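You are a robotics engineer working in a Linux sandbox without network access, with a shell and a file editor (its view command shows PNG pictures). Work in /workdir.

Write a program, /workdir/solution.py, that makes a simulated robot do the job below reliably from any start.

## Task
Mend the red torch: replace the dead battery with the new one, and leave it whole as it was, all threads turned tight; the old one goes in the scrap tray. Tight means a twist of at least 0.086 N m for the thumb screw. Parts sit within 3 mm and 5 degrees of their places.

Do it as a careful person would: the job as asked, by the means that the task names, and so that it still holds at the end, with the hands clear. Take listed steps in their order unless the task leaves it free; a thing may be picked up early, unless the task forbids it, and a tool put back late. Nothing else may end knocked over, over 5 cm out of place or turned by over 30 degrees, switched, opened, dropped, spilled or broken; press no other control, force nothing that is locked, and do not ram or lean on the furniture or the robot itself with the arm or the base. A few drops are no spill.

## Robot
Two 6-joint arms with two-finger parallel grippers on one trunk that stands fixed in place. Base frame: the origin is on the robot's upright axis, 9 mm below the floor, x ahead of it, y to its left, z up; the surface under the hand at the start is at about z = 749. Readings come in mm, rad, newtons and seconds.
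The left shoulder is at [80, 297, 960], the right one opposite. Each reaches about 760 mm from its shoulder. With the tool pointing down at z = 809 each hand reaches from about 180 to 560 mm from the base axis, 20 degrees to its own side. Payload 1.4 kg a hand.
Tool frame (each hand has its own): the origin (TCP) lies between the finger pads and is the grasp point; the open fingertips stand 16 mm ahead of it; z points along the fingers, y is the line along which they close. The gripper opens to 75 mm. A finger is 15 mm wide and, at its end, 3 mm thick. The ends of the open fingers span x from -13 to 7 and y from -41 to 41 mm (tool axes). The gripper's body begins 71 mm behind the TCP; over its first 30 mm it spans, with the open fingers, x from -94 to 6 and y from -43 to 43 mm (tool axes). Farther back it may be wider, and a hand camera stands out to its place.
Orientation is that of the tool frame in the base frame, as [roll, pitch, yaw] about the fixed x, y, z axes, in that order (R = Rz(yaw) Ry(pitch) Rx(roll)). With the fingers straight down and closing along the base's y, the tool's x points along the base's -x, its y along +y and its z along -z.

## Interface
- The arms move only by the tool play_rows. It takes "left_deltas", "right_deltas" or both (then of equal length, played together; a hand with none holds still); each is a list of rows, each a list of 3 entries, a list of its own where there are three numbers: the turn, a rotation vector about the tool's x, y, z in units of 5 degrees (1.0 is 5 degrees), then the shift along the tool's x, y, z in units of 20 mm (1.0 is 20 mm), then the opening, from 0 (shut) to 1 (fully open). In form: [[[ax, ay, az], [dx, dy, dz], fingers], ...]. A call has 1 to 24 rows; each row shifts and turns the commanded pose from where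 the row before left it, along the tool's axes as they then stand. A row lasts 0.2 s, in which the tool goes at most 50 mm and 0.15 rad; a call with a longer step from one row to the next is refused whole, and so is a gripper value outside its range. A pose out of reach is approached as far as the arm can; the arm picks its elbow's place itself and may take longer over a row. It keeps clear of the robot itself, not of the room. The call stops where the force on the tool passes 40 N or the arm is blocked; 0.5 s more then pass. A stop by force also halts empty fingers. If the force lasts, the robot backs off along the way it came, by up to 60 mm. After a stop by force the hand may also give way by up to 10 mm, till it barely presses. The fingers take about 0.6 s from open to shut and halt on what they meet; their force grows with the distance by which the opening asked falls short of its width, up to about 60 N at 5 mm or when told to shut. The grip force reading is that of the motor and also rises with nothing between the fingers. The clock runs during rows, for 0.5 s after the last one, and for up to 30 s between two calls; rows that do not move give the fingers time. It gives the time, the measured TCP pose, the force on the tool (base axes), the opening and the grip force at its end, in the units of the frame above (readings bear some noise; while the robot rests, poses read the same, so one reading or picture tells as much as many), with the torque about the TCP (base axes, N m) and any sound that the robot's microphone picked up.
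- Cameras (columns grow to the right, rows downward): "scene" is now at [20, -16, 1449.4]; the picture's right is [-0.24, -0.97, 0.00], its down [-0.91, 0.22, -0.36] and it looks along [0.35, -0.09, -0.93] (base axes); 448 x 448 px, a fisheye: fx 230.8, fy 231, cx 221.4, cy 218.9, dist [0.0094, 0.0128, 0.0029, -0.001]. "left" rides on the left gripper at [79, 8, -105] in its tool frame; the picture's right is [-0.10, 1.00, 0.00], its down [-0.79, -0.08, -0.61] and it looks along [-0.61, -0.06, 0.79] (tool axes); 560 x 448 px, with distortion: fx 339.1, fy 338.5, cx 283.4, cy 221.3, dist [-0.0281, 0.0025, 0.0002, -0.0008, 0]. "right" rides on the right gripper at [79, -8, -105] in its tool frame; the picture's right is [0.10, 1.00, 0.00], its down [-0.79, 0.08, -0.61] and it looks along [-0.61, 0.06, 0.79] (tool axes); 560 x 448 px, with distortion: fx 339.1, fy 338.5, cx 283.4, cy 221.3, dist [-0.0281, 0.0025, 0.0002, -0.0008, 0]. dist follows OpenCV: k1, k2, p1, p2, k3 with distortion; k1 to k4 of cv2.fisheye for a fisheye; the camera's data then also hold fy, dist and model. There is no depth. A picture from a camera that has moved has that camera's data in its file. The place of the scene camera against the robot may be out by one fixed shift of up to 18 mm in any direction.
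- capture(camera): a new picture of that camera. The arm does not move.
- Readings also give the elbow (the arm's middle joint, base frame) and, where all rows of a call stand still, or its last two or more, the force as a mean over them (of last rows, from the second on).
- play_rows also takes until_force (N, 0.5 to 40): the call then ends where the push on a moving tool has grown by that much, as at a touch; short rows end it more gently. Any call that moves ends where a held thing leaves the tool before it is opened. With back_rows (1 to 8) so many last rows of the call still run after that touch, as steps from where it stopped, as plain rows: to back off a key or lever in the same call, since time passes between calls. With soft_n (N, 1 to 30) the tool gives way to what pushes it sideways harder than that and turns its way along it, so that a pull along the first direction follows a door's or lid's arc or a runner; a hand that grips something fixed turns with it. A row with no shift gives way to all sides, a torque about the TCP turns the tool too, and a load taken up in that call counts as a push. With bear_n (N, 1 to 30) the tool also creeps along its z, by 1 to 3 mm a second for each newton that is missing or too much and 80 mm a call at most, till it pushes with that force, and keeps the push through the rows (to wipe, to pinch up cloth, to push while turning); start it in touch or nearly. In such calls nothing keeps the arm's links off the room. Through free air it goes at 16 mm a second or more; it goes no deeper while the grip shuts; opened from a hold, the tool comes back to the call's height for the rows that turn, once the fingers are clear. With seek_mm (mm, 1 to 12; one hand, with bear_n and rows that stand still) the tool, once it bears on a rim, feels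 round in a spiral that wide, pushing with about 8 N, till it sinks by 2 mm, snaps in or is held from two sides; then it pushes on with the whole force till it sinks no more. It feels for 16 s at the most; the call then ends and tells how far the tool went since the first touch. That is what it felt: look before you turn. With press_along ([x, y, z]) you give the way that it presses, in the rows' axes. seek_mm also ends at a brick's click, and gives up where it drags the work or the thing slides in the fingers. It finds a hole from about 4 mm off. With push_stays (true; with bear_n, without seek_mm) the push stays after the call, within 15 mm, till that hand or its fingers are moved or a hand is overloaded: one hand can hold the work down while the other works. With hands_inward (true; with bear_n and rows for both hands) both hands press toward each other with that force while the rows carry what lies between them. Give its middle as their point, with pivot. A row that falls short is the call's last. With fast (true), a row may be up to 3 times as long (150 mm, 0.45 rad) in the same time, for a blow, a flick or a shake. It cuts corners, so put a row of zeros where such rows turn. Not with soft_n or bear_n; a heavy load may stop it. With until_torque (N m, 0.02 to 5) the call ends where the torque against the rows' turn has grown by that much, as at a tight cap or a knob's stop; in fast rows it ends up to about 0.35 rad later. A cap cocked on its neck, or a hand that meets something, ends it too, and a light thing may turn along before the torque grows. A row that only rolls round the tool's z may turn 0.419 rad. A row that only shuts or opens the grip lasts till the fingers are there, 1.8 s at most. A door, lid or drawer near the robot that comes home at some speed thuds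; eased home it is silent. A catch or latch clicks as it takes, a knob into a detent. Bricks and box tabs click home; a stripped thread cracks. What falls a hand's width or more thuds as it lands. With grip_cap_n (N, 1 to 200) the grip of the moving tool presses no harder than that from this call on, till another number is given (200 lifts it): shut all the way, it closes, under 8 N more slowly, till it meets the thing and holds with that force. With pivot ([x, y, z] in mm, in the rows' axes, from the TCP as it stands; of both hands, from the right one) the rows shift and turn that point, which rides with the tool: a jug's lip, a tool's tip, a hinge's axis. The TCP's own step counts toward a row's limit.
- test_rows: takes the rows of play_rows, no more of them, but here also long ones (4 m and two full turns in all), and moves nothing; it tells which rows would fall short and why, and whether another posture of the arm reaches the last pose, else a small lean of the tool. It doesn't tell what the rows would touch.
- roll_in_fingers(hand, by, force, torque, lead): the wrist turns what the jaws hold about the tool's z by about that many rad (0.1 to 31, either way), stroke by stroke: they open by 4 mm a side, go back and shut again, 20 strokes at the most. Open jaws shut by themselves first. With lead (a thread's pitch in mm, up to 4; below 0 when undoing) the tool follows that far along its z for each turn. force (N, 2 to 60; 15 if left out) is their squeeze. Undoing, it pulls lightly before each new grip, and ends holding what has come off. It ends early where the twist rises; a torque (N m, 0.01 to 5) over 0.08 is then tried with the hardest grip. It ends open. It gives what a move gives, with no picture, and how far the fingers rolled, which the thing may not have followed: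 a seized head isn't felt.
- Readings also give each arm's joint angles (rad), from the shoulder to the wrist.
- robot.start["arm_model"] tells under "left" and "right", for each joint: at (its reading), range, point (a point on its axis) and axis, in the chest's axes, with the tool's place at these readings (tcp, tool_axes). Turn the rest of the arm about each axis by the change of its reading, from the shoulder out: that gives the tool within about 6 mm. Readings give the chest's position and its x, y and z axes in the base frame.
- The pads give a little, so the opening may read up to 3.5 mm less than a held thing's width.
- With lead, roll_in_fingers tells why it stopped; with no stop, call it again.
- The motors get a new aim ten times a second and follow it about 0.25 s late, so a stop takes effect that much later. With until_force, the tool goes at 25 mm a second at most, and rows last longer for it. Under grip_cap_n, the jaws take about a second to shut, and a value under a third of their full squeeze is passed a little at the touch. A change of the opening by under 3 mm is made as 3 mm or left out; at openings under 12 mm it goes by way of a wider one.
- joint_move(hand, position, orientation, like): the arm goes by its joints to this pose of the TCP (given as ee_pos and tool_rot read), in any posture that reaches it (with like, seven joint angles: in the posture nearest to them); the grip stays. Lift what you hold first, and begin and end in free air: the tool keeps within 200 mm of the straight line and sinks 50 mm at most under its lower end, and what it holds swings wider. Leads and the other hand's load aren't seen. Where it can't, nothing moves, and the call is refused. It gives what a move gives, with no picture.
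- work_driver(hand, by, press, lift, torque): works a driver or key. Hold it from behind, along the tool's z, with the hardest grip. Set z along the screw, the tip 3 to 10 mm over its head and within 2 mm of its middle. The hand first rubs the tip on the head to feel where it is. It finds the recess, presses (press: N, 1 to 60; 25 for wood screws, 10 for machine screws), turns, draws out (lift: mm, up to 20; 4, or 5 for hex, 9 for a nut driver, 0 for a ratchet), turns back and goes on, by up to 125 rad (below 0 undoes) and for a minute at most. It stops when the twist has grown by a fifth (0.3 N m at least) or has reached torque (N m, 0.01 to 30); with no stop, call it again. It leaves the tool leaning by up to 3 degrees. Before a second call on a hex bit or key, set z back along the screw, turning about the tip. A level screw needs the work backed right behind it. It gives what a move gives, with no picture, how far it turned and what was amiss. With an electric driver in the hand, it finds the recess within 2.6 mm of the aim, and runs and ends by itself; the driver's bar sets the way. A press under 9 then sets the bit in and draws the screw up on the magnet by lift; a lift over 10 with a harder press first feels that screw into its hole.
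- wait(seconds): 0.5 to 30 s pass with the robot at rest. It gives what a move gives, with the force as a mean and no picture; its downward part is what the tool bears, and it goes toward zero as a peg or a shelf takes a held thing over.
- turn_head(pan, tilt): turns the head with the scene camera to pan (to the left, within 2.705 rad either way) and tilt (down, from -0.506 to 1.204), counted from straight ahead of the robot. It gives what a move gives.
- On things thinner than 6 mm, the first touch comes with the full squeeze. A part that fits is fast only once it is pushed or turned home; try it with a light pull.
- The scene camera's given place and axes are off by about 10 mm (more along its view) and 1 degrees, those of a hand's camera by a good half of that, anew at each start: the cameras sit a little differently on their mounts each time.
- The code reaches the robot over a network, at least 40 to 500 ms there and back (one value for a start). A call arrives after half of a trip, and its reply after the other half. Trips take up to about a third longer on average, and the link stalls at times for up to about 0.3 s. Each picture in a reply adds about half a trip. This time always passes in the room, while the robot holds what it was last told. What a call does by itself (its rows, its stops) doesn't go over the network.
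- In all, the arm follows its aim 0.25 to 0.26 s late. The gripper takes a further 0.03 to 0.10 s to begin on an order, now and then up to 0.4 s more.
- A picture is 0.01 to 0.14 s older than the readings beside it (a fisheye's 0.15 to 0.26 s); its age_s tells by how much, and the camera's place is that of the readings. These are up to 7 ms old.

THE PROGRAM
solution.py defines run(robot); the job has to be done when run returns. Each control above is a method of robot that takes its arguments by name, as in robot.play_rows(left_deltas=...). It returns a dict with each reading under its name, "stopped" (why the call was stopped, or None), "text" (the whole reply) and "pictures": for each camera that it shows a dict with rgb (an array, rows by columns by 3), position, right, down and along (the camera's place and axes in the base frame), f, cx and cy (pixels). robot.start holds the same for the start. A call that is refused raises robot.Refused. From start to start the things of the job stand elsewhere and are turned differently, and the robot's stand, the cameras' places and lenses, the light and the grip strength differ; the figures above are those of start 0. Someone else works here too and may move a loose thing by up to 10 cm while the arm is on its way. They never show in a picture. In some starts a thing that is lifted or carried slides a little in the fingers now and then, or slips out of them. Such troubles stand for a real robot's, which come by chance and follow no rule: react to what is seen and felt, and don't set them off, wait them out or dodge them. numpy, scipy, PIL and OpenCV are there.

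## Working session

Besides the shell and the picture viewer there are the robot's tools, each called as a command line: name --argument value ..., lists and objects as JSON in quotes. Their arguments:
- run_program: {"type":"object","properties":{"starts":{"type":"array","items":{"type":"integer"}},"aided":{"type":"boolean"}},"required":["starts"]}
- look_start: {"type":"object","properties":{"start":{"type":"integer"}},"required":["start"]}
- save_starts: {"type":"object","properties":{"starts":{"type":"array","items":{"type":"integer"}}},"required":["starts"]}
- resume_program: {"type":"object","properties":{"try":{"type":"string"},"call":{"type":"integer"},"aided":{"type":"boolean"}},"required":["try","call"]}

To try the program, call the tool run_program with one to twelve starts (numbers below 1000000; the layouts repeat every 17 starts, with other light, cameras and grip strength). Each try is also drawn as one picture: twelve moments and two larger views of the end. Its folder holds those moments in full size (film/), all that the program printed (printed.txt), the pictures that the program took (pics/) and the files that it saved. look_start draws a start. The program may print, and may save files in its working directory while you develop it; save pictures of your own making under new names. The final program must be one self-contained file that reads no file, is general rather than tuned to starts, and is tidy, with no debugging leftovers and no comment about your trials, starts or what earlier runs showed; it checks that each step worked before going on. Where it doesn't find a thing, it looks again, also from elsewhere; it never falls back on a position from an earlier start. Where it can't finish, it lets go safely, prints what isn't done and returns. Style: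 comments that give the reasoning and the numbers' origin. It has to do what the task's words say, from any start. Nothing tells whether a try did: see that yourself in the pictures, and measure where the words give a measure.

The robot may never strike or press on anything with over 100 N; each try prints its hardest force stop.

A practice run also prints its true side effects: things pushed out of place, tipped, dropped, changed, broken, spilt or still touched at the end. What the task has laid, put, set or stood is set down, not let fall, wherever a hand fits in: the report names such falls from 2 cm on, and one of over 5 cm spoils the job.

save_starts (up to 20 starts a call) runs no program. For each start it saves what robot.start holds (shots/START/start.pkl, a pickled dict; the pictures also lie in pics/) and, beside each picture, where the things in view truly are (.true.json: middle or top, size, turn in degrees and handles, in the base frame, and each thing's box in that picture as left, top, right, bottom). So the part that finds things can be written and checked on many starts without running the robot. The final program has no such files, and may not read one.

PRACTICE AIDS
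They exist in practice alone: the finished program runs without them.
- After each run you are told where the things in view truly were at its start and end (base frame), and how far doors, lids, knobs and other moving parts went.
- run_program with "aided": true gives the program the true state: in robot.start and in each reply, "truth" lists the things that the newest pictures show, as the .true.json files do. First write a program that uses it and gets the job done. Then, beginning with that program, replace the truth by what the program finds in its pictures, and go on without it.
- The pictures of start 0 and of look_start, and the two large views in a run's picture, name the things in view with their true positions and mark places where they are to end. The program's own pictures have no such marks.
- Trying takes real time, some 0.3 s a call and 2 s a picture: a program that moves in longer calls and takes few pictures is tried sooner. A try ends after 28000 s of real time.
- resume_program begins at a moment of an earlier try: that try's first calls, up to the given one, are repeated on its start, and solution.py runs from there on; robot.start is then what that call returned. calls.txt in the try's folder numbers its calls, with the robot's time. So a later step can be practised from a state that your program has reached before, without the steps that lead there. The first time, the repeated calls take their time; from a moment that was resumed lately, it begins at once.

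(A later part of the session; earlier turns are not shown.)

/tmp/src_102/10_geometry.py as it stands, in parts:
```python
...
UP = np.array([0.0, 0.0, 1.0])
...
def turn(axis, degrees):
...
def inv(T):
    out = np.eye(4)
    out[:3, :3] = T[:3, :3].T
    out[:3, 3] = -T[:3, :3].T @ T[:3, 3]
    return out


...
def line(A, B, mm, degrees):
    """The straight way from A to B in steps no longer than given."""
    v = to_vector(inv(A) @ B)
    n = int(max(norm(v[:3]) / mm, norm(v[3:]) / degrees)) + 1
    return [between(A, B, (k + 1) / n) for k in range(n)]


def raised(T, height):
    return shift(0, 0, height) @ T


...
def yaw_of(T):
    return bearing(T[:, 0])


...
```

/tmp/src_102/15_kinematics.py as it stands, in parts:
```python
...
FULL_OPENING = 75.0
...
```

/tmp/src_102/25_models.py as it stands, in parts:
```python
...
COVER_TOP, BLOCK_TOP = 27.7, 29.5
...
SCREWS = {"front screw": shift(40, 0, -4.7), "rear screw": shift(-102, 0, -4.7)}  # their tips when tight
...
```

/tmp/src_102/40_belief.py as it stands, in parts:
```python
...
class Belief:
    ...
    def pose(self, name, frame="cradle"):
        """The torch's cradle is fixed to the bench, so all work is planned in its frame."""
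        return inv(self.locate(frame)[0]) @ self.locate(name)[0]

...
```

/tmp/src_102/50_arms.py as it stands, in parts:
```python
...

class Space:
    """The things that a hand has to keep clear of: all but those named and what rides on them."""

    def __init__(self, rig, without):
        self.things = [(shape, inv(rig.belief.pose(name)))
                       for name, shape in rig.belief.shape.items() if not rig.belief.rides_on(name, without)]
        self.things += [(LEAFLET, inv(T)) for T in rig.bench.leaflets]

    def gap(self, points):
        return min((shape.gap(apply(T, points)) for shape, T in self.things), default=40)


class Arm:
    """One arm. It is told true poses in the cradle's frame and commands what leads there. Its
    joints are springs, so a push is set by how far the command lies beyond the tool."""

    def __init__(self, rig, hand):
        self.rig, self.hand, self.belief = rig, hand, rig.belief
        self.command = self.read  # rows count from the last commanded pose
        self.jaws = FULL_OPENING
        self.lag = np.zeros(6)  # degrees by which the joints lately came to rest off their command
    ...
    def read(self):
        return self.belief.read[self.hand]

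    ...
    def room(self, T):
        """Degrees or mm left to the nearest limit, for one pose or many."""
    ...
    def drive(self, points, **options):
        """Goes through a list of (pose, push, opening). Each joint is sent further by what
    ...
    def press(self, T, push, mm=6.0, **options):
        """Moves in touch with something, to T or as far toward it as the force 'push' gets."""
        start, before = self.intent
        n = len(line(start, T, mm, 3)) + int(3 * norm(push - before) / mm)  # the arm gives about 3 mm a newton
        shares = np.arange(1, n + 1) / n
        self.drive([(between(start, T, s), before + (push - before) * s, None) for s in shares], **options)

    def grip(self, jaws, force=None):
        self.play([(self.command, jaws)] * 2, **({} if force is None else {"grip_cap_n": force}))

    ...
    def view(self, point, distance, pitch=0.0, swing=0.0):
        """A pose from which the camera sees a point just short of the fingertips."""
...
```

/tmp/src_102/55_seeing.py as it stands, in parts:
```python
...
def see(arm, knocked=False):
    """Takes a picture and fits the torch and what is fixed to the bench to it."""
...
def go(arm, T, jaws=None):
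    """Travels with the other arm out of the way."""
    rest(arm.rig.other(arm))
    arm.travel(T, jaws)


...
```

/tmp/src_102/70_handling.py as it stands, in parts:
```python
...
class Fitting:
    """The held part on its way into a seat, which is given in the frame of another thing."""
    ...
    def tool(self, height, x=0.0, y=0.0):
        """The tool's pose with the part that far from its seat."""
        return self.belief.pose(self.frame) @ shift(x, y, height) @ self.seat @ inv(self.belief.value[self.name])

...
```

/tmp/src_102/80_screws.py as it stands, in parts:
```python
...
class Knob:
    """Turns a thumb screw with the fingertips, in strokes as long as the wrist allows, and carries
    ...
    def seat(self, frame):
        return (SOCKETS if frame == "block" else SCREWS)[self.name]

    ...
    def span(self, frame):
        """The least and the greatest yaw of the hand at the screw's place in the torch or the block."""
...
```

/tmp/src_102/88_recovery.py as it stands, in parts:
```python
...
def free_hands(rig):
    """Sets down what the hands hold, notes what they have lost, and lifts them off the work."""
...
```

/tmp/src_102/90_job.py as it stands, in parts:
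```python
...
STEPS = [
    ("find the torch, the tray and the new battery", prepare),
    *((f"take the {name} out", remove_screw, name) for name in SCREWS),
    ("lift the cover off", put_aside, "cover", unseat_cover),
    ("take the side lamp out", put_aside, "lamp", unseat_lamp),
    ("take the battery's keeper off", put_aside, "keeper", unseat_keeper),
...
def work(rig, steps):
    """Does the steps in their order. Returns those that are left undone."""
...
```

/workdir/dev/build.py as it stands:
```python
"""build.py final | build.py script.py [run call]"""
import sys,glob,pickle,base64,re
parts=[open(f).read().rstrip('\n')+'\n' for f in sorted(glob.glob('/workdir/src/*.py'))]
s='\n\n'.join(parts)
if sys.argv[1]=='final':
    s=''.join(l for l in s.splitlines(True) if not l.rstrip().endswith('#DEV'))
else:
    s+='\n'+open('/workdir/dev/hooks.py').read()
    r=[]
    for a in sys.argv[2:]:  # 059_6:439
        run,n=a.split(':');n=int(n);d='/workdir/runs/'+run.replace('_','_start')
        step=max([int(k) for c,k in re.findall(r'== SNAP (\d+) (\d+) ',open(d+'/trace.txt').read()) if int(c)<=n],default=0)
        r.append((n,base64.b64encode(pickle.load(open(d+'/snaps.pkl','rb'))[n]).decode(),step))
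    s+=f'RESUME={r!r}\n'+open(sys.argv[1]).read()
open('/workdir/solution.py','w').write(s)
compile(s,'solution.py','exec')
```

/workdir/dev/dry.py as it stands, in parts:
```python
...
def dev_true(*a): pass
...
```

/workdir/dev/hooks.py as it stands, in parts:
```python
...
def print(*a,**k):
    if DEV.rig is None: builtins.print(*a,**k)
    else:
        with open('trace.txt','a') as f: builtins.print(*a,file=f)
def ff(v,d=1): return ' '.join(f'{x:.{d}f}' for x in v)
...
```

```bash
cd /workdir && cat src/30_pictures.py; sed -n '111,113p;138,150p' src/25_models.py; grep -n "def post" -A8 src/*.py; grep -n "def pointing" -A4 src/*.py; grep -n "def gripper" -A18 src/25_models.py
```

```text
# ---------------------------------------------------------------------------------------------
# Pictures and their edges
# ---------------------------------------------------------------------------------------------

class Picture:
    """A hand camera's picture with its lens, and for each pixel how well it fits each model colour."""

    def __init__(self, data, hand, belief):
        self.camera = hand + " camera"
        self.focal = np.array([data["f"], data.get("fy", data["f"])])
        self.centre = np.array([data["cx"], data["cy"]])
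        self.dist = np.asarray(data.get("dist", np.zeros(5)), float)
        rgb = np.asarray(data["rgb"], np.float32)
        self.size = np.array(rgb.shape[1::-1])
        # Some of the neutral grey gripper always shows in the bottom rows, and tells the light's colour.
        strip = np.array(list(itertools.product(range(-100, 100, 2), range(-10, 0)))) + self.size // [2, 1]
        scene = [(gripper(hand, round(belief.opening[hand]), False), inv(belief.value[self.camera]))]
        columns, rows = strip[np.isfinite(cast(scene, self.rays(strip))[0])].T
        grey = np.median(rgb[rows, columns], axis=0) + 4 if len(rows) else np.ones(3)
        self.rgb = cv2.GaussianBlur(np.float32(rgb * np.clip(grey.mean() / grey, 0.75, 1.35)), (0, 0), 0.6)
        self.fits = self.colour_fits(self.rgb)

    @staticmethod
    def colour_fits(rgb):
        """Chroma is judged apart from brightness, since the arms shade the work. Typical
        (redness, yellowness): red case (0.55, 0), wood (0.14, 0.14), battery (0.07, 0.35)."""
        r, g, b = np.moveaxis(rgb, -1, 0)
        total = r + g + b + 30
        redness, yellowness = (r - g) / total, (g - b) / total
        neutral = ramp(redness, 0.3, 0.12) * ramp(yellowness, 0.15, 0.07)
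        fits = np.ones((UNSURE + 1,) + r.shape, np.float32)
        fits[RED] = ramp(redness - np.maximum(yellowness, 0), 0.1, 0.28)
        fits[DARK] = neutral * ramp(total, 480, 300)
        fits[PALE] = ramp(redness, 0.25, 0.1) * ramp(yellowness, 0.25, 0.12) * ramp(total, 170, 320)
        fits[METAL] = ramp(redness, 0.4, 0.15) * ramp(yellowness, 0.14, 0.07)
        fits[YELLOW] = ramp(yellowness - 0.5 * np.abs(redness), 0.11, 0.19)
        fits[WOOD] = (ramp(yellowness, 0.04, 0.09) * ramp(redness, 0.03, 0.08)
                      * (1 - fits[RED]) * (1 - fits[YELLOW]))
        return fits

    def project(self, X):
        xy = X[..., :2] / np.maximum(X[..., 2:], 1e-3)
        r2 = np.minimum((xy ** 2).sum(-1, keepdims=True), 3)  # the polynomial only holds inside the picture
        k, tangential = self.dist, self.dist[[3, 2]]
        radial = np.polyval([k[4], k[1], k[0], 1], r2) + 2 * (np.clip(xy, -2, 2) @ tangential)[..., None]
        return (xy * radial + r2 * tangential) * self.focal + self.centre

    def rays(self, pixels):
        xy = ((np.asarray(pixels, float) - self.centre) / self.focal).reshape(-1, 1, 2)
        xy = cv2.undistortPoints(xy, np.eye(3), self.dist)[:, 0] if len(xy) else np.zeros((0, 2))
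        return unit(np.c_[xy, np.ones(len(xy))])

    def shows(self, pixels, margin=4):
        return ((pixels > margin) & (pixels < self.size - 1 - margin)).all(-1)

    def sample(self, pixels):
        return cv2.remap(self.rgb, pixels.astype(np.float32), None, cv2.INTER_LINEAR,
                         borderMode=cv2.BORDER_REPLICATE)


def edge_fit(inner, outer, rgb_in, rgb_out, fit_in, fit_out, inner_outside):
    """How well two colours on either side of an edge agree with the model's, from 0 to 1."""
    light_in, light_out = rgb_in.max(-1) + 8, rgb_out.max(-1) + 8
    contrast = ramp(norm(rgb_in - rgb_out) / (light_in + light_out), 0.02, 0.22)
    darker = np.isin(inner, (DARK, SHADE)).astype(int) - np.isin(outer, (DARK, SHADE))
    polarity = np.where(darker == 0, 1, ramp(darker * np.log(light_out / light_in), -0.1, 0.15))
    # Against an unknown background a strong colour must at least end at the edge.
    ends = np.where((outer == ANY) & np.isin(inner, (RED, YELLOW, WOOD)), 1 - 0.9 * inner_outside, 1)
    return contrast * polarity * ends * (0.05 + 0.95 * fit_in) * (0.15 + 0.85 * fit_out)


class Edges:
    """Points along the edges of one shape that a picture should show, and the picture's edges
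    near each of them. 'scene' holds all that may hide them, the shape itself included."""

    BLUR = 2.5  # px from an edge to where its blur has died out

    def __init__(self, picture, shape, T, scene, spacing=4.0):
        self.picture = picture
        i, j, face_a, face_b, solid = shape.edges.T
        facing = shape.planes[:, :3] @ inv(T)[:3, 3] + shape.planes[:, 3] > 0
        sharp = (shape.planes[face_a, :3] * shape.planes[face_b, :3]).sum(1) < 0.75
        weight = np.where(facing[face_a] != facing[face_b], shape.outline[solid],
                          shape.creases[solid] * (facing[face_a] & sharp))
        corners = apply(T, shape.points)
        weight = weight * (corners[i, 2] > 15) * (corners[j, 2] > 15)
        length = np.minimum(norm(picture.project(corners[i]) - picture.project(corners[j])), 900)
        ends = np.cumsum(length * (weight > 0))
        along = np.arange(spacing / 2, ends[-1], spacing)
        e = np.searchsorted(ends, along)
        share = ((ends[e] - along) / length[e])[:, None]
        points = shape.points[i[e]] * share + shape.points[j[e]] * (1 - share)
        X = apply(T, points)
        pixels = picture.project(X)
        tangent = unit(picture.project(X + 0.1 * unit(corners[j[e]] - corners[i[e]])) - pixels)
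        across = np.c_[-tangent[:, 1], tangent[:, 0]]
        outward = (shape.planes[face_a[e], :3] + shape.planes[face_b[e], :3]) @ T[:3, :3].T
        across *= np.where(((picture.project(X + 0.1 * outward) - pixels) * across).sum(1) < 0, -1, 1)[:, None]
        keep = np.flatnonzero(picture.shows(pixels))

        # Four rays across each edge tell whether it is hidden and what lies on its two sides.
        steps = np.array([-self.BLUR, -0.3, 0.3, self.BLUR])[:, None, None]
        rays = picture.rays((pixels[keep] + steps * across[keep]).reshape(-1, 2))
        distance, colour, normal = (a.reshape(4, len(keep), *a.shape[1:]) for a in cast(scene, rays))
        own = norm(X[keep])
        same_face = (normal[1] * normal[2]).sum(1) > 0.75
        slack = 1 + 0.004 * own / (np.abs((normal[1:3] * unit(X[keep])).sum(-1)) + 0.01)
        good = ((distance[1:3] > own - slack).all(0) & (colour[1] == shape.colour[solid[e[keep]]])
                & (colour[0] == colour[1]) & (colour[2] == colour[3]) & (colour[2] != UNSURE)
                & ~((colour[1] == colour[2]) & same_face & (distance[2] < own + 6)))
        keep = keep[good]
        self.inner, self.outer = colour[1, good], colour[2, good]
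        self.points, self.pixels, self.across = points[keep], pixels[keep], across[keep]
        # Between two faces of one colour an edge shows only by its shading.
        self.weight = weight[e[keep]] * np.where(self.inner == self.outer, 0.4, 1)
        self.source = i[e[keep]], j[e[keep]], share[keep]  #DEV

    def __len__(self):
        return len(self.points)

    def match(self, poses):
        """The mean agreement of the picture with these edges at each of many poses."""
        picture, out = self.picture, []
        for part in np.array_split(poses, 1 + len(poses) * len(self) // 200000):
            pixels = picture.project(self.points @ part[:, :3, :3].transpose(0, 2, 1) + part[:, None, :3, 3])
            (u0, v0), (u1, v1) = (
                np.moveaxis(np.clip(np.rint(pixels + s * self.across), 0, picture.size - 1).astype(int), -1, 0)
                for s in (-self.BLUR, self.BLUR))
            fit = edge_fit(self.inner, self.outer, picture.rgb[v0, u0], picture.rgb[v1, u1],
                           picture.fits[self.inner, v0, u0], picture.fits[self.outer, v1, u1],
                           picture.fits[self.inner, v1, u1])
            out.append(fit @ self.weight / (self.weight.sum() + 1e-9))
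        return np.concatenate(out)

    def search(self, reach):
        """Keeps the best four picture edges within 'reach' px of each point."""
        self.offsets = self.scores = np.zeros((len(self), 4))
        if not len(self):
            return self
        steps = np.arange(-reach - 3, reach + 3.1, 0.5)
        probes = self.pixels[:, None] + steps[:, None] * self.across[:, None]
        tangent = (self.across[:, ::-1] * [1, -1])[:, None]
        rgb = sum(self.picture.sample(probes + t * tangent) for t in (-1.2, 0, 1.2)) / 3
        slope = np.zeros(rgb.shape[:2])
        slope[:, 2:-2] = norm(rgb[:, 4:] - rgb[:, :-4])
        fits, rows = Picture.colour_fits(rgb), np.arange(len(self))
        inner, outer = fits[self.inner, rows], fits[self.outer, rows]
        before, here, after = slope[:, 4:-6], slope[:, 5:-5], slope[:, 6:-4]
        score = edge_fit(self.inner[:, None], self.outer[:, None], rgb[:, :-10], rgb[:, 10:],
                         inner[:, :-10], outer[:, 10:], inner[:, 10:])
        # A real edge has most of its step within 2 px; a shadow's or a highlight's is softer.
        score *= ramp(here / (norm(rgb[:, 10:] - rgb[:, :-10]) + 1e-6), 0.38, 0.5)
        score *= (here > before) & (here >= after)
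        peak = steps[5:-5] + 0.25 * np.clip((after - before) / (2 * here - before - after + 1e-9), -1, 1)
        best = np.argsort(-score * (1 - 0.5 * np.abs(steps[5:-5]) / reach), axis=1)[:, :4]
        self.offsets, self.scores = peak[rows[:, None], best], score[rows[:, None], best]
        return self

    def residuals(self, T, width):
        """For the shape at T: each point's distance in px from its likeliest picture edge, how
        far that edge is trusted, and how the distance changes with T @ from_vector(v)."""
        X = apply(T, self.points)
        pixels = self.picture.project(X)
        misses = ((pixels - self.pixels) * self.across).sum(1)[:, None] - self.offsets
        trust = self.scores / (1 + (misses / width) ** 2) ** 2
        rows, best = np.arange(len(self)), trust.argmax(1)
        gradient = np.stack([((self.picture.project(X + 0.01 * axis) - pixels) * self.across).sum(1) * 100
                             for axis in T[:3, :3].T], axis=1)
        return misses[rows, best], trust[rows, best], np.c_[gradient, np.cross(self.points, gradient) * DEG]

    def agreement(self, T):
        """The share of the points that have a fitting picture edge within 1.2 px."""
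        miss, trust, _ = self.residuals(T, 2.0)
        return float(self.weight @ ((np.abs(miss) < 1.2) & (trust > 0.12)) / (self.weight.sum() + 1e-9))


class Match:
    """The poses of some shapes that suit a picture best. They are searched in whitened
    coordinates z: 'root' @ z tells how far each shape lies from its expected pose."""

    MODEL_ERROR = np.eye(6) * 0.15 ** 2  # no number of edge points tells a pose better (mm, degrees)

    def __init__(self, picture, shapes, expected, root, others, z=None):
        self.picture, self.shapes, self.expected, self.others = picture, shapes, expected, others
        self.roots = np.split(root, len(shapes))
        self.z, self.share = np.zeros(len(root)) if z is None else z, 0.0
        self.found = self.edges(4.0)
        self.count = sum(map(len, self.found))
        if self.count < 8:
            return
        if z is None:
            self.z = self.coarse_search(self.edges(max(2.0, self.count / 50)))
        for reach, widths in ((7, (5, 3, 2, 1.5)), (4, (1.5, 1, 1))):
            self.found = [e.search(reach) for e in self.edges(4.0 if self.count > 150 else 2.5)]
            for width in widths:
                self.refine(width)
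        self.share = float(np.average([e.agreement(T) for e, T in zip(self.found, self.poses)],
                                      weights=[e.weight.sum() + 1e-9 for e in self.found]))

    @property
    def poses(self):
        return [T @ from_vector(L @ self.z) for T, L in zip(self.expected, self.roots)]

    def edges(self, spacing):
        own = list(zip(self.shapes, self.poses))
        return [Edges(self.picture, shape, T, own + self.others, spacing) for shape, T in own]

    def coarse_search(self, found):
        """Tries poses drawn from the prior, then ever closer round the best of them."""
        parts = [(e, T, L) for e, T, L in zip(found, self.expected, self.roots) if len(e)]
        blur = max((np.percentile(norm(e.search(1).residuals(T, 1)[2] @ L), 80) for e, T, L in parts), default=0)
        if blur < 2:
            return self.z
        random, best, step = np.random.default_rng(0), self.z[None], 1.2
        total = sum(e.weight.sum() for e in found)
        draws = int(np.clip(30 * blur ** 2, 400, 4000))
        while step * blur > 0.8:
            noise = step * random.normal(size=(draws, len(self.z)))
            tries = np.vstack([best, best[np.arange(draws) % len(best)] + noise])
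            score = -0.003 * norm(tries) ** 2  # the prior only settles ties
            for e, T, L in parts:
                moves = np.tile(np.eye(4), (len(tries), 1, 1))
                moves[:, :3, 3] = tries @ L[:3].T
                moves[:, :3, :3] = Rotation.from_rotvec(tries @ L[3:].T * DEG).as_matrix()
                score = score + e.match(T @ moves) * e.weight.sum() / total
            best, step, draws = tries[np.argsort(-score)[:12]], step * 0.55, 500
        return best[0]

    def refine(self, width):
        """One Gauss-Newton step."""
        self.information, pull = np.eye(len(self.z)), self.z.copy()
        for e, T, L in zip(self.found, self.poses, self.roots):
            miss, trust, slope = e.residuals(T, width)
            weighted = slope.T * trust * e.weight
            soften = np.linalg.inv(np.eye(6) + weighted @ slope @ self.MODEL_ERROR)
            self.information += L.T @ soften @ weighted @ slope @ L
            pull += L.T @ soften @ weighted @ miss
        self.z = self.z - np.linalg.solve(self.information, pull)

    def filling(self):
        """The share of the first shape's visible face that has its colour."""
        shape, T, picture = self.shapes[0], self.poses[0], self.picture
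        corners = np.clip(picture.project(apply(T, shape.points)), 0, picture.size - 1)
        columns, rows = np.meshgrid(*np.linspace(corners.min(0), corners.max(0), 24).T)
        pixels = np.c_[columns.ravel(), rows.ravel()].astype(int)
        rays = picture.rays(pixels)
        distance, colour, _ = cast([(shape, T)], rays)
        seen = distance < cast(self.others, rays)[0]
        return float(picture.fits[colour, pixels[:, 1], pixels[:, 0]][seen].sum() / (seen.sum() + 1))


def edge_field(rgb):
    """How strong an edge runs through each pixel, as the two parts of its doubled direction."""
    light = np.log(np.float32(rgb) + 10)
    gx, gy = (cv2.Sobel(light, -1, *order) / 8 for order in ((1, 0), (0, 1)))
    xx, yy, xy = (gx * gx).sum(-1), (gy * gy).sum(-1), (gx * gy).sum(-1)
    return [cv2.GaussianBlur(part / (xx + yy + 0.07 ** 2), (0, 0), 0.8) for part in (xx - yy, 2 * xy)]


def likely_places(picture, view, shape, region, others, count):
    """Searches a plane for a shape that lies on it. The picture is warped to a top view and
    compared with the shape's top view at every turn. 'view' is the plane's frame in the camera's."""
    (x0, x1), (y0, y1) = region
    radius = norm(shape.points[:, :2]).max()
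    step = np.clip(radius / 16, 2, 4)
    u = step * np.arange(-int(radius / step) - 5, int(radius / step) + 6)
    grid = np.stack(np.meshgrid(u, u, [-1e4]), -1).reshape(-1, 3)
    distance, colour, _ = (a.reshape(len(u), len(u), -1)[..., 0] for a in shape.cast(1e4 * UP, unit(grid)))
    inside = np.isfinite(distance)
    around = cv2.dilate(np.uint8(inside), np.ones((9, 9))) - inside
    main = np.bincount(colour[inside]).argmax()

    height = 1e4 - np.median(distance[inside & (cv2.dilate(around, np.ones((3, 3))) > 0)])
    ground = np.stack(np.meshgrid(np.arange(x0, x1, step), np.arange(y0, y1, step), [height]), -1)[:, :, 0]
    X = apply(view, ground)
    pixels = picture.project(X)
    seen = picture.shows(pixels) & (X[..., 2] > 20)
    seen[seen] = cast(others, unit(X[seen]))[0] > norm(X[seen]) + 40
    top = picture.sample(pixels)
    fits, light = Picture.colour_fits(top) * seen, top.sum(-1) + 15
    # A black part has about a third of the bench's brightness, a shadow seldom under half.
    fits[DARK] *= ramp(light / np.median(light[seen] if seen.any() else light), 0.7, 0.3)
    field = [part * cv2.erode(np.uint8(seen), np.ones((3, 3))) for part in edge_field(top)]

    def turned(mask, yaw):
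        return cv2.warpAffine(np.float32(mask), cv2.getRotationMatrix2D((len(u) // 2,) * 2, -yaw, 1), mask.shape)

    def compared(image, kernel):
        return cv2.filter2D(image, -1, kernel, borderType=cv2.BORDER_CONSTANT)

    yaws = np.linspace(0, 360, 4 * int(radius / step / 1.5 + 1), endpoint=False)
    scores = np.zeros((len(yaws),) + seen.shape, np.float32)
    for k, yaw in enumerate(yaws):
        for c in np.unique(colour[inside]):
            # Each colour has to lie where the shape has it, and the main one has to end round it.
            kernel = (colour == c) / inside.sum() - (c == main) * around / around.sum() / 2
            scores[k] += compared(fits[c], turned(kernel, yaw))
        outline = edge_field(100 * turned(inside, yaw)[..., None].repeat(3, -1) + 50)
        scores[k] += sum(map(compared, field, outline)) / np.hypot(*outline).sum()
        # A place that is partly hidden is judged mainly by what shows of it.
        scores[k] /= 0.25 + 0.75 * compared(np.float32(seen), turned(inside / inside.sum(), yaw))
    places = []
    for _ in range(count):
        k, row, column = np.unravel_index(scores.argmax(), scores.shape)
        places.append(shift(*ground[row, column, :2]) @ turn("z", yaws[k]))
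        similar = np.abs(wrap(yaws - yaws[k])) < 35
        scores[similar] -= 9 * (norm(ground - ground[row, column]) < radius / 2)
    return places
SCREW = Shape([post(0, 0, 8.85, (44.9, 45), METAL), post(0, 0, 8.85, (36, 44.9), MIRROR, 0.7),
               post(0, 0, 2, (0, 36), MIRROR, 0.7, corners=12)])
CLIP = Shape([box(25.85 * BOTH, 8.85 * BOTH, (0, 21), DARK, 1, 0.5)])
    seat: np.ndarray  # its place in the torch's frame
    width: float
    weight: float  # N
    squeeze: float  # N, enough to draw it from a tight seat
    grip: tuple  # x and z of the fingertips, chosen so that they clear the torch at the seat
    parking: tuple  # about where it waits on the bench
    offsets: tuple = (0,)  # how far short of 'grip' a stretched arm may take it


BATTERY_SEAT = shift(-34.2, 0, -17.1)
PARTS = {
    "body": Part(BODY, shift(), 55.8, 3.0, 55, (-15, -9), (0, 0)),
    "cover": Part(COVER, shift(), 55.8, 1.5, 30, (0, 5), (-140, -150)),
src/20_shapes.py:28:def post(x, y, radius, zs, *style, corners=24):
src/20_shapes.py-29-    return Solid([(x + u, y + v, z) for z in zs for u, v in ring(radius, corners)], *style)
src/20_shapes.py-30-
src/20_shapes.py-31-
src/20_shapes.py-32-def hole(x, y, radius, z):
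src/20_shapes.py-33-    """A hole's mouth in a face at the height z. Pegs are aimed at it, so its edge counts double."""
src/20_shapes.py-34-    return post(x, y, radius, (z + 0.02, z + 0.06), SHADE, 2, corners=16)
src/20_shapes.py-35-
src/20_shapes.py-36-
src/15_kinematics.py:21:def pointing(yaw, pitch=0.0, roll=0.0):
src/15_kinematics.py-22-    """The tool pointing down, its camera looking toward 'yaw', the fingers swung that way by 'pitch'."""
src/15_kinematics.py-23-    return turn("z", yaw) @ turn("y", -pitch) @ turn("x", roll) @ turn("y", 180)
src/15_kinematics.py-24-
src/15_kinematics.py-25-
30:def gripper(hand, opening, with_edges):
31-    """The gripper as a shape to fit, or without edges as a mask that is half a millimetre larger."""
32-    solids = [box((-94, 0.18), 42.6 * BOTH, (-71.03, -110), DARK)]
33-    for s in (1, -1):
34-        solids += [Solid((f.points + [0, opening / 2 + 0.41, 0]) * [1, s, 1], f.colour, f.outline)
35-                   for f in finger(s == SIDE[hand])]
36-    if not with_edges:
37-        solids = [Solid(f.points + 0.5 * np.sign(f.points - f.points.mean(0)), UNSURE, 0) for f in solids]
38-    return Shape(solids)
39-
40-
41-@functools.lru_cache(maxsize=None)
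42-def hand_points(hand, opening):
43-    """Points on the whole hand, from the fingertips to the wrist, for keeping it clear of things."""
44-    points = []
45-    for z in (16, 10, 4, -4, -12, -22, -34, -44, -52, -65):
46-        back = np.interp(z, (-52, -35, -16, 16), (-94, -55, -33, -5))
47-        thickness = np.interp(z, (-50, -12, 4), (24, 7, 3))
48-        points += [(x, s * (opening / 2 + y), z) for x in np.linspace(back, 6, int(2 - back / 25))
```

```bash
cd /workdir && ls dev src | tr '\n' ' '; grep -n "^def " dev/lib.py dev/dev*.py 2>/dev/null | cut -c1-140; grep -n "def detect" -A16 src/*.py | cut -d- -f3-; grep -n "    def " src/50_arms.py src/40_belief.py | cut -d: -f3- | tr '\n' ' '
```

```text
dev: G.pkl ba.py ba2.py build.py cal.py cal2.py cal3.py clip.py cmdchk.py creep.py det.py dry.py drystands.py ed.py ends.py f0.py fallen.py fit_block.py fit_grip.py fit_holes.py fit_in.py fit_torch.py fit_tray.py gather.py grid.py grip.json hand.py hand2.py hooks.py in.json ins.py kin0.py kin1.py kin2.py lag.py lib.py lib0.py lib1.py lint.py list.py loose.py m.png m2.png m_left0.png m_left1.png m_right0.png m_right1.png m_scene0.png m_scene1.png models.py mont.py msg.py ortho.py ov0.py park.py pics.py propbench.py q.py reach.py replay.py respot.py respot_diff.py scr.py sits.py sm.sh sounds.py spotbench.py stands.py stiff.py t.py t.sh torch.json tr.sh tw.py txt.py votes.pkl x.py x0.py x_all.py x_cal.py x_drag.py x_one.py x_open.py x_stick.py  src: 10_geometry.py 15_kinematics.py 20_shapes.py 25_models.py 30_pictures.py 40_belief.py 50_arms.py 55_seeing.py 60_planning.py 70_handling.py 80_screws.py 85_opening.py 87_closing.py 88_recovery.py 90_job.py dev/lib.py:5:def rundir(run):
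dev/lib.py:8:def views(run,ns=None):
dev/lib.py:22:def truth(s):
dev/lib.py:28:def torchframe(s):
dev/lib.py:31:def fake(s):
dev/lib.py:43:def loadsnap(run,n):
src/40_belief.py:189:def detect(picture, view, shape, region, others, doubt, count):
    """Scores and poses before the camera of a shape that lies on a plane."""
    return [try_pose(picture, shape, view @ T, doubt, others)
            for T in likely_places(picture, view, shape, region, others, count)]


def ranked(matches):
    return sorted(matches, key=lambda match: -match[0])
    def __init__(self, rig, without):     def gap(self, points):     def __init__(self, rig, hand):     def read(self):     def pose(self):     def base(self):     def shoulder(self):     def opening(self):     def point(self):     def joints(self, T):     def room(self, T):     def balls(self, T):     def surface(self, heights=(0,)):     def apart(self, T, other_pose, hands=True):     def give(self, q):     def aim(self, T, push):     def strain(self):     def push(self):     def twist(self):     def play(self, steps, **options):     def relax(self):     def drive(self, points, **options):     def follow(self, poses, jaws=None):     def move(self, T, mm=25.0, jaws=None):     def settle(self, T, within=0.8, tries=4):     def press(self, T, push, mm=6.0, **options):     def grip(self, jaws, force=None):     def detour(self, way, points):         def danger(T):     def travel(self, goal, jaws=None):         def lift(T):     def view(self, point, distance, pitch=0.0, swing=0.0):     def look(self):     def __init__(self, robot):     def note(self, reply):     def call(self, control, **arguments):     def heard(self, sound):     def other(self, arm):     def __init__(self):     def put(self, name, value, sigma, parent=None):     def loosen(self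, name, sigma, about=np.eye(4)):     def attach(self, name, parent, sigma):     def take_reading(self, hand, T, opening):     def burden(self, hand, q):     def misreading(self, hand, q):     def arm(self, hand):     def locate(self, name):     def pose(self, name, frame="cradle"):     def relative(self, name, frame):     def sigma(self, name, frame):     def rides_on(self, name, carriers):     def skin(self, name, frame):     def scene(self, view, without=()):     def fit(self, picture, names, enough=0.45, shapes=None, near=None):         def whitened(goals):     def refit(self, picture, name, guesses, sigma, about=np.eye(4), enough=0.5):         def share(guess, enough=np.inf):     def correct(self, step): 
```

```bash
cd /workdir && cat dev/hooks.py | cut -c1-220; sed -n 1,21p dev/lib.py | cut -c1-200; grep -n "def try_pose" -A10 src/40_belief.py | cut -d- -f2-; python3 - <<'E'
import re
s=open('src/50_arms.py').read()
i=s.index('    def travel');j=s.index('    def look')
print(s[i:j]); i=s.index('class Space');print(s[i:s.index('class Arm')])
E
```

```text
# development hooks
import pickle, os, base64, zlib, traceback, time
np.set_printoptions(precision=2, suppress=True, linewidth=200)
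class DEV:
    log=[]; n=0; verbose=True; truth={}; snaps={}; draw=True; out='.'; t0=time.time(); torch=None; rig=None
import builtins
def print(*a,**k):
    if DEV.rig is None: builtins.print(*a,**k)
    else:
        with open('trace.txt','a') as f: builtins.print(*a,file=f)
def ff(v,d=1): return ' '.join(f'{x:.{d}f}' for x in v)
def dev_truth(reply):
    for t in reply.get('truth') or []:
        if 'centre' in t: DEV.truth[t['name']]=t
    if DEV.torch is None and 'case cover' in DEV.truth:
        t=DEV.truth['case cover'];DEV.torch=shift(*t['centre'][:2],t['foot_top_z'][0])@turn('z',t['yaw'])@shift(0,-14.5,-40)
def dev_state(b):
    d=dict(b.__dict__);d['shape']={n:[k for k,v in globals().items() if v is s][0] for n,s in b.shape.items()}
    return pickle.dumps(d)
def dev_restore(b,blob):
    d=pickle.loads(blob);d['shape']={n:globals().get(k,SCREW) for n,k in d['shape'].items()};b.__dict__.update(d)
def dev_call(rig,control,k,o):
    DEV.n+=1;dev_truth(o);o=dict(o);o['n']=DEV.n
    o['pictures']={c:{a:(None if a=='rgb' else v) for a,v in p.items()}|{'key':p['rgb'][200,200:208].tobytes()} for c,p in (o.get('pictures') or {}).items()}
    if control=='capture': o['belief']=zlib.compress(dev_state(rig.belief))
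    else: o['arms']={a.hand:(a.command,a.lag,a.pose) for a in rig.arms}
    DEV.log.append((control,k,o))
    if control=='capture' or not DEV.verbose: return
    for h in [h for h in SIDE if h+'_deltas' in k or k.get('hand')==h] or ['left']:
        a=getattr(rig,h);T=a.pose;R=a.base[:3,:3];r=rig.readings
        e=Rotation.from_matrix((T@turn('y',180))[:3,:3]).as_euler('ZYX',degrees=True)*[1,-1,1]
        extra={a:b for a,b in o.items() if not a.startswith(('left','right','chest','head','clock','text','pictures','truth','stopped in','stops so','arms')) and b is not None and a!='n'}
        opt=' '.join(f'{a}={b}' for a,b in k.items() if not a.endswith('deltas') and a not in('hand','position','orientation','like'))
        print(f"{DEV.n} t{r['clock']:.0f} {h[0].upper()}{len(k.get(h+'_deltas',[])) or control} {opt} tip[{ff(apply(T,TIP*UP))}] r[{ff(e)}] push[{ff(a.push)}] Mz{r[h+'_moment'][2]} o{r[h+'_opening']} g{r[h+'_grip_force']
def dev_spot(name,L):
    if DEV.verbose: print('   spot',name,'; '.join(f'{s:.2f} [{ff(T[:3,3],0)} {yaw_of(T):.0f} l{lean_of(T):.0f}]' for s,T in L[:3]))
def dev_fit(b,pic,names,m,d,share,enough):
    found,poses,z=m.found,m.poses,m.z
    if enough>1: return
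    if m.count<8:
        if DEV.verbose: print("   fit: not in view",names[0])
        return
    if DEV.verbose: print(f"   fit {DEV.n}{pic.camera[0]} {share:.2f}{'' if share>=enough else ' NO'} z{norm(z):.1f}",'; '.join(f"{n} {e.agreement(T):.2f}/{len(e)}"+(f" [{ff(x)}]" if i==0 else '') for i,(n,e,T,x) in enum
    if not DEV.draw: return
    s=2
    if not hasattr(pic,'im'): pic.im=cv2.resize(np.clip(255*(np.maximum(pic.rgb[...,::-1],0)/255.)**.8,0,255).astype(np.uint8),None,fx=s,fy=s,interpolation=cv2.INTER_CUBIC);pic.n=DEV.n
    for E,T in zip(found,poses):
        if not len(E): continue
        r,t,_=E.residuals(T,2.);u=(pic.project(apply(T,E.points))+.5)*s-.5
        for a,m,c in zip(u,r,t):
            cv2.circle(pic.im,tuple(np.rint(a*16).astype(int)),16,(255,0,255) if share<enough else (0,255,0) if abs(m)<.6 and c>.12 else (0,255,255) if abs(m)<1.2 and c>.12 else (255,128,0),-1,cv2.LINE_AA,4)
    cv2.imwrite(f'{DEV.out}/fit_{pic.n:04d}.jpg',pic.im[::-1,::-1],[cv2.IMWRITE_JPEG_QUALITY,80])
def dev_save():
    pickle.dump(DEV.log,open('log.pkl','wb'));pickle.dump(DEV.snaps,open('snaps.pkl','wb'))
def dev_snap(tag=''):
    rig=DEV.rig
    if rig is None: return
    print('== SNAP',DEV.n,tag,f'({time.time()-DEV.t0:.0f} s)')
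    if DEV.n in DEV.snaps: return
    DEV.snaps[DEV.n]=zlib.compress(pickle.dumps((dev_state(rig.belief),{h:{k:v for k,v in getattr(rig,h).__dict__.items() if k not in('rig','belief')} for h in SIDE},rig.readings|{'pictures':{}},DEV.torch,rig.bench.__dic
def dev_resume(rig,resume):
    st,arms,readings,DEV.torch,rig.bench.__dict__=pickle.loads(zlib.decompress(base64.b64decode(resume[1])));DEV.n=resume[0]
    dev_restore(rig.belief,st);rig.lost=rig.bench.__dict__.pop('lost',set())
    if rig.bench.votes.shape[0]<50: rig.bench.grid=Bench().grid;rig.bench.votes=np.pad(rig.bench.votes,((0,27),(4,0)))
    if not hasattr(rig.bench,'leaflets'): rig.bench.find_leaflets()
    for a in rig.arms: a.__dict__.update(arms[a.hand]);a.held_width=a.held_width or a.held and PARTS[a.held].width
def dev_say(*a): print('   >',*[ff(x) if isinstance(x,np.ndarray) and x.ndim==1 else ff(to_vector(x)) if isinstance(x,np.ndarray) else round(float(x),2) if isinstance(x,(float,np.floating)) else x for x in a])
def dev_true(*names):
    if DEV.rig is None: return
    for t in DEV.rig.readings.get('truth') or []:
        if 'centre' in t and any(n in t['name'] for n in names):
            T=inv(DEV.torch)@shift(*t['centre']);print('    true',t['name'],ff(T[:3,3]),'yaw',round(wrap(t.get('yaw',0)-yaw_of(DEV.torch))),'tilt',t.get('tilt'),ff(np.array(t.get('foot_top_z',[0,0]))-DEV.torch[2,3],0))
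def dev_trouble(e,tries):
    builtins.print(DEV.n,str(e).split(';')[0][-60:]);print('   > at',' < '.join(f.name for f in traceback.extract_tb(e.__traceback__)[:0:-1]));dev_snap('trouble')
    if tries>=3 and 'left the tool' not in str(e): raise RuntimeError('too many')
def dev_step(what):
    dev_snap(str([s[0] for s in STEPS].index(what)+1)+' '+' '.join(what.split()[2:]))
def run(robot):
    rig=DEV.rig=Rig(robot);DEV.log.append(('start',{},dict(robot.start)))
    try:
        DEV.step=0
        if RESUME and robot.start['clock']>1:
            r=min(RESUME,key=lambda r:sum(norm(np.array(pickle.loads(zlib.decompress(base64.b64decode(r[1])))[2][k])-robot.start[k]) for k in('left_ee_pos','right_ee_pos')))
            dev_resume(rig,r);DEV.step=r[2];dev_snap(f'{DEV.step} resumed')
        dev_truth(robot.start)
        main(rig,rig.belief,rig.left,rig.right)
    except Exception as e: builtins.print("FAILED",repr(e));print(' < '.join(f'{f.name}:{f.lineno}' for f in traceback.extract_tb(e.__traceback__)[::-1]))
    finally: dev_snap('end');dev_save()
"""development: the program's own code, and the pictures of a run with the belief at that time"""
import os,sys,glob,json,pickle,zlib,cv2,numpy as np
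for f in sorted(glob.glob(os.environ.get('SRC','/workdir/src')+'/*.py')): exec(compile(open(f).read(),f,'exec'))
exec(open('/workdir/dev/hooks.py').read());DEV.draw=False;DEV.out='/tmp'
def rundir(run):
    r,_,s=run.partition('_');return sorted(glob.glob(f'/workdir/runs/{r}_start{s or "*"}'))[0]
class V: pass
def views(run,ns=None):
    out=[];d0=rundir(run);L=[(k,o) for n,k,o in pickle.load(open(d0+'/log.pkl','rb')) if n=='capture']
    files={}
    if not os.path.exists(d0+'/keys.pkl'):
        for f in glob.glob(d0+'/pics/*.png'): files[cv2.imread(f)[200,200:208,::-1].tobytes()]=f
        try: pickle.dump(files,open(d0+'/keys.pkl','wb'))
        except Exception: pass
    else: files=pickle.load(open(d0+'/keys.pkl','rb'))
    for k,o in L:
        if ns is None or o['n'] in ns:
            v=V();v.h=k['camera'];d=dict(o['pictures'][v.h]);d['rgb']=cv2.imread(files[d['key']])[...,::-1]
            v.b=Belief();dev_restore(v.b,zlib.decompress(o['belief']));v.pic=Picture(d,v.h,v.b);v.raw=d['rgb'];v.i=o['n'];v.run=run;v.truth=o.get('truth')
            out.append(v)
    return out
179:def try_pose(picture, shape, T, doubt, others):
    """Matches a shape from a first guess T, which has the spread 'doubt'. Returns a score and the pose."""
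    match = Match(picture, [shape], [T], np.diag(doubt), others)
    T = match.poses[0]
    # A few edges fit anywhere, so a shape that is mostly hidden counts for less.
    whole = len(Edges(picture, shape, T, [(shape, T)]))
    shown = picture.shows(picture.project(apply(T, shape.skin))).mean() * match.count / (whole + 1)
    return match.share * ramp(match.filling(), 0.45, 0.8) * ramp(shown, 0.1, 0.6), T


def detect(picture, view, shape, region, others, doubt, count):
    def travel(self, goal, jaws=None):
        """To 'goal' with all joints turning evenly, which keeps them in range. The way is lifted
        just enough to clear the things, so what slips out has little height to fall."""
        jaws = self.jaws if jaws is None else jaws
        space, base = Space(self.rig, [self.hand]), self.base
        least = self.opening if self.held else 0
        points = [hand_points(self.hand, round(max(width, least))) for width in (self.jaws, jaws)]
        points = np.vstack(points + ([self.belief.skin(self.held, self.hand)] if self.held else []))

        def lift(T):
            X = apply(T, points)
            lowest = max(0, (np.where(self.rig.bench.cluttered(X), 42, 18) - X[:, 2]).max())
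            return next((h for h in lowest + np.arange(0, 150, 5) if space.gap(X + h * UP) > 15), 150)

        a, b = (inverse(self.hand, inv(base) @ T, LEAST_BEND)[0] for T in (self.pose, goal))
        n = int(max(np.abs(b - a).max() / 7, np.abs(b - a)[:3].max() / 4)) + 2
        way = self.detour([base @ forward(self.hand, q)[0] for q in np.linspace(a, b, n)], points)
        # Each lift begins a step early, lasts a step longer and then slopes off.
        steps = np.abs(np.arange(n)[:, None] - np.arange(n))
        lifts = (np.array([lift(T) for T in way]) - 20 * np.maximum(steps - 1, 0)).max(1)
        if lifts[0] > 12:
            self.move(raised(way[0], lifts[0]))
        self.follow([raised(T, h) for T, h in zip(way[1:-1], lifts[1:])] + [raised(goal, lifts[-1])]
                    + line(raised(goal, lifts[-1]), goal, 25, 7), jaws)

    def view(self, point, distance, pitch=0.0, swing=0.0):
        """A pose from which the camera sees a point just short of the fingertips."""
        yaw = bearing(point - self.shoulder) + swing
        poses = []
        for lean in np.arange(pitch, 56, 5):
            T = turn("z", -swing) @ pointing(yaw, lean) @ turn("z", -swing)
            T = shift(*(point - apply(T @ camera_mount(self.hand), distance * unit(np.array([0, -0.25, 1]))))) @ T
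            poses.append(raised(T, max(0, 130 - T[2, 3])))
        return poses[np.minimum(self.room(np.array(poses)), 8).argmax()]


class Space:
    """The things that a hand has to keep clear of: all but those named and what rides on them."""

    def __init__(self, rig, without):
        self.things = [(shape, inv(rig.belief.pose(name)))
                       for name, shape in rig.belief.shape.items() if not rig.belief.rides_on(name, without)]
        self.things += [(LEAFLET, inv(T)) for T in rig.bench.leaflets]

    def gap(self, points):
        return min((shape.gap(apply(T, points)) for shape, T in self.things), default=40)
```

```bash
cd /workdir && cat > dev/x_drop.py <<'E'
def drop(rig,name,rng):
    b=rig.belief
    knob=Knob(rig,name);arm=knob.arm
    knob.grip(knob.span("block").mean(),50);arm.press(raised(arm.pose,42),0*UP)
    spin=turn("z",knob.span('cover').mean()+180-yaw_of(inv(b.value[name])))
    f=Fitting(arm,'cover',knob.seat('cover')@spin)
    way=line(raised(arm.pose,25),f.tool(COVER_TOP+27),20,7)
    k=int(rng.integers(1,len(way)))
    with contextlib.suppress(Trouble):
        arm.drive([(T,0*UP,None if i<k else 40) for i,T in enumerate([raised(arm.pose,25)]+way[:k+1])])
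    arm.grip(40)
    free_hands(rig)
    print('dropped',name,ff(b.pose(name)[:3,3]))
def main(rig,b,L,R):
    work(rig,STEPS[:3]);rng=np.random.default_rng(int(rig.readings['clock']*100))
    for name in SCREWS:
        drop(rig,name,rng)
        for arm in rig.arms:
            for swing in (0,35,-35):
                T=arm.view(b.pose(name)[:3,3]*[1,1,0],280,swing=swing)
                if arm.room(T)>0: go(arm,T,FULL_OPENING);see(arm);dev_true('screw')
E
python3 dev/build.py dev/x_drop.py; python3 -c "print([(s,s%17) for s in (820,823,826,829,831,834)])"
```

```text
[(820, 4), (823, 7), (826, 10), (829, 13), (831, 15), (834, 1)]
```

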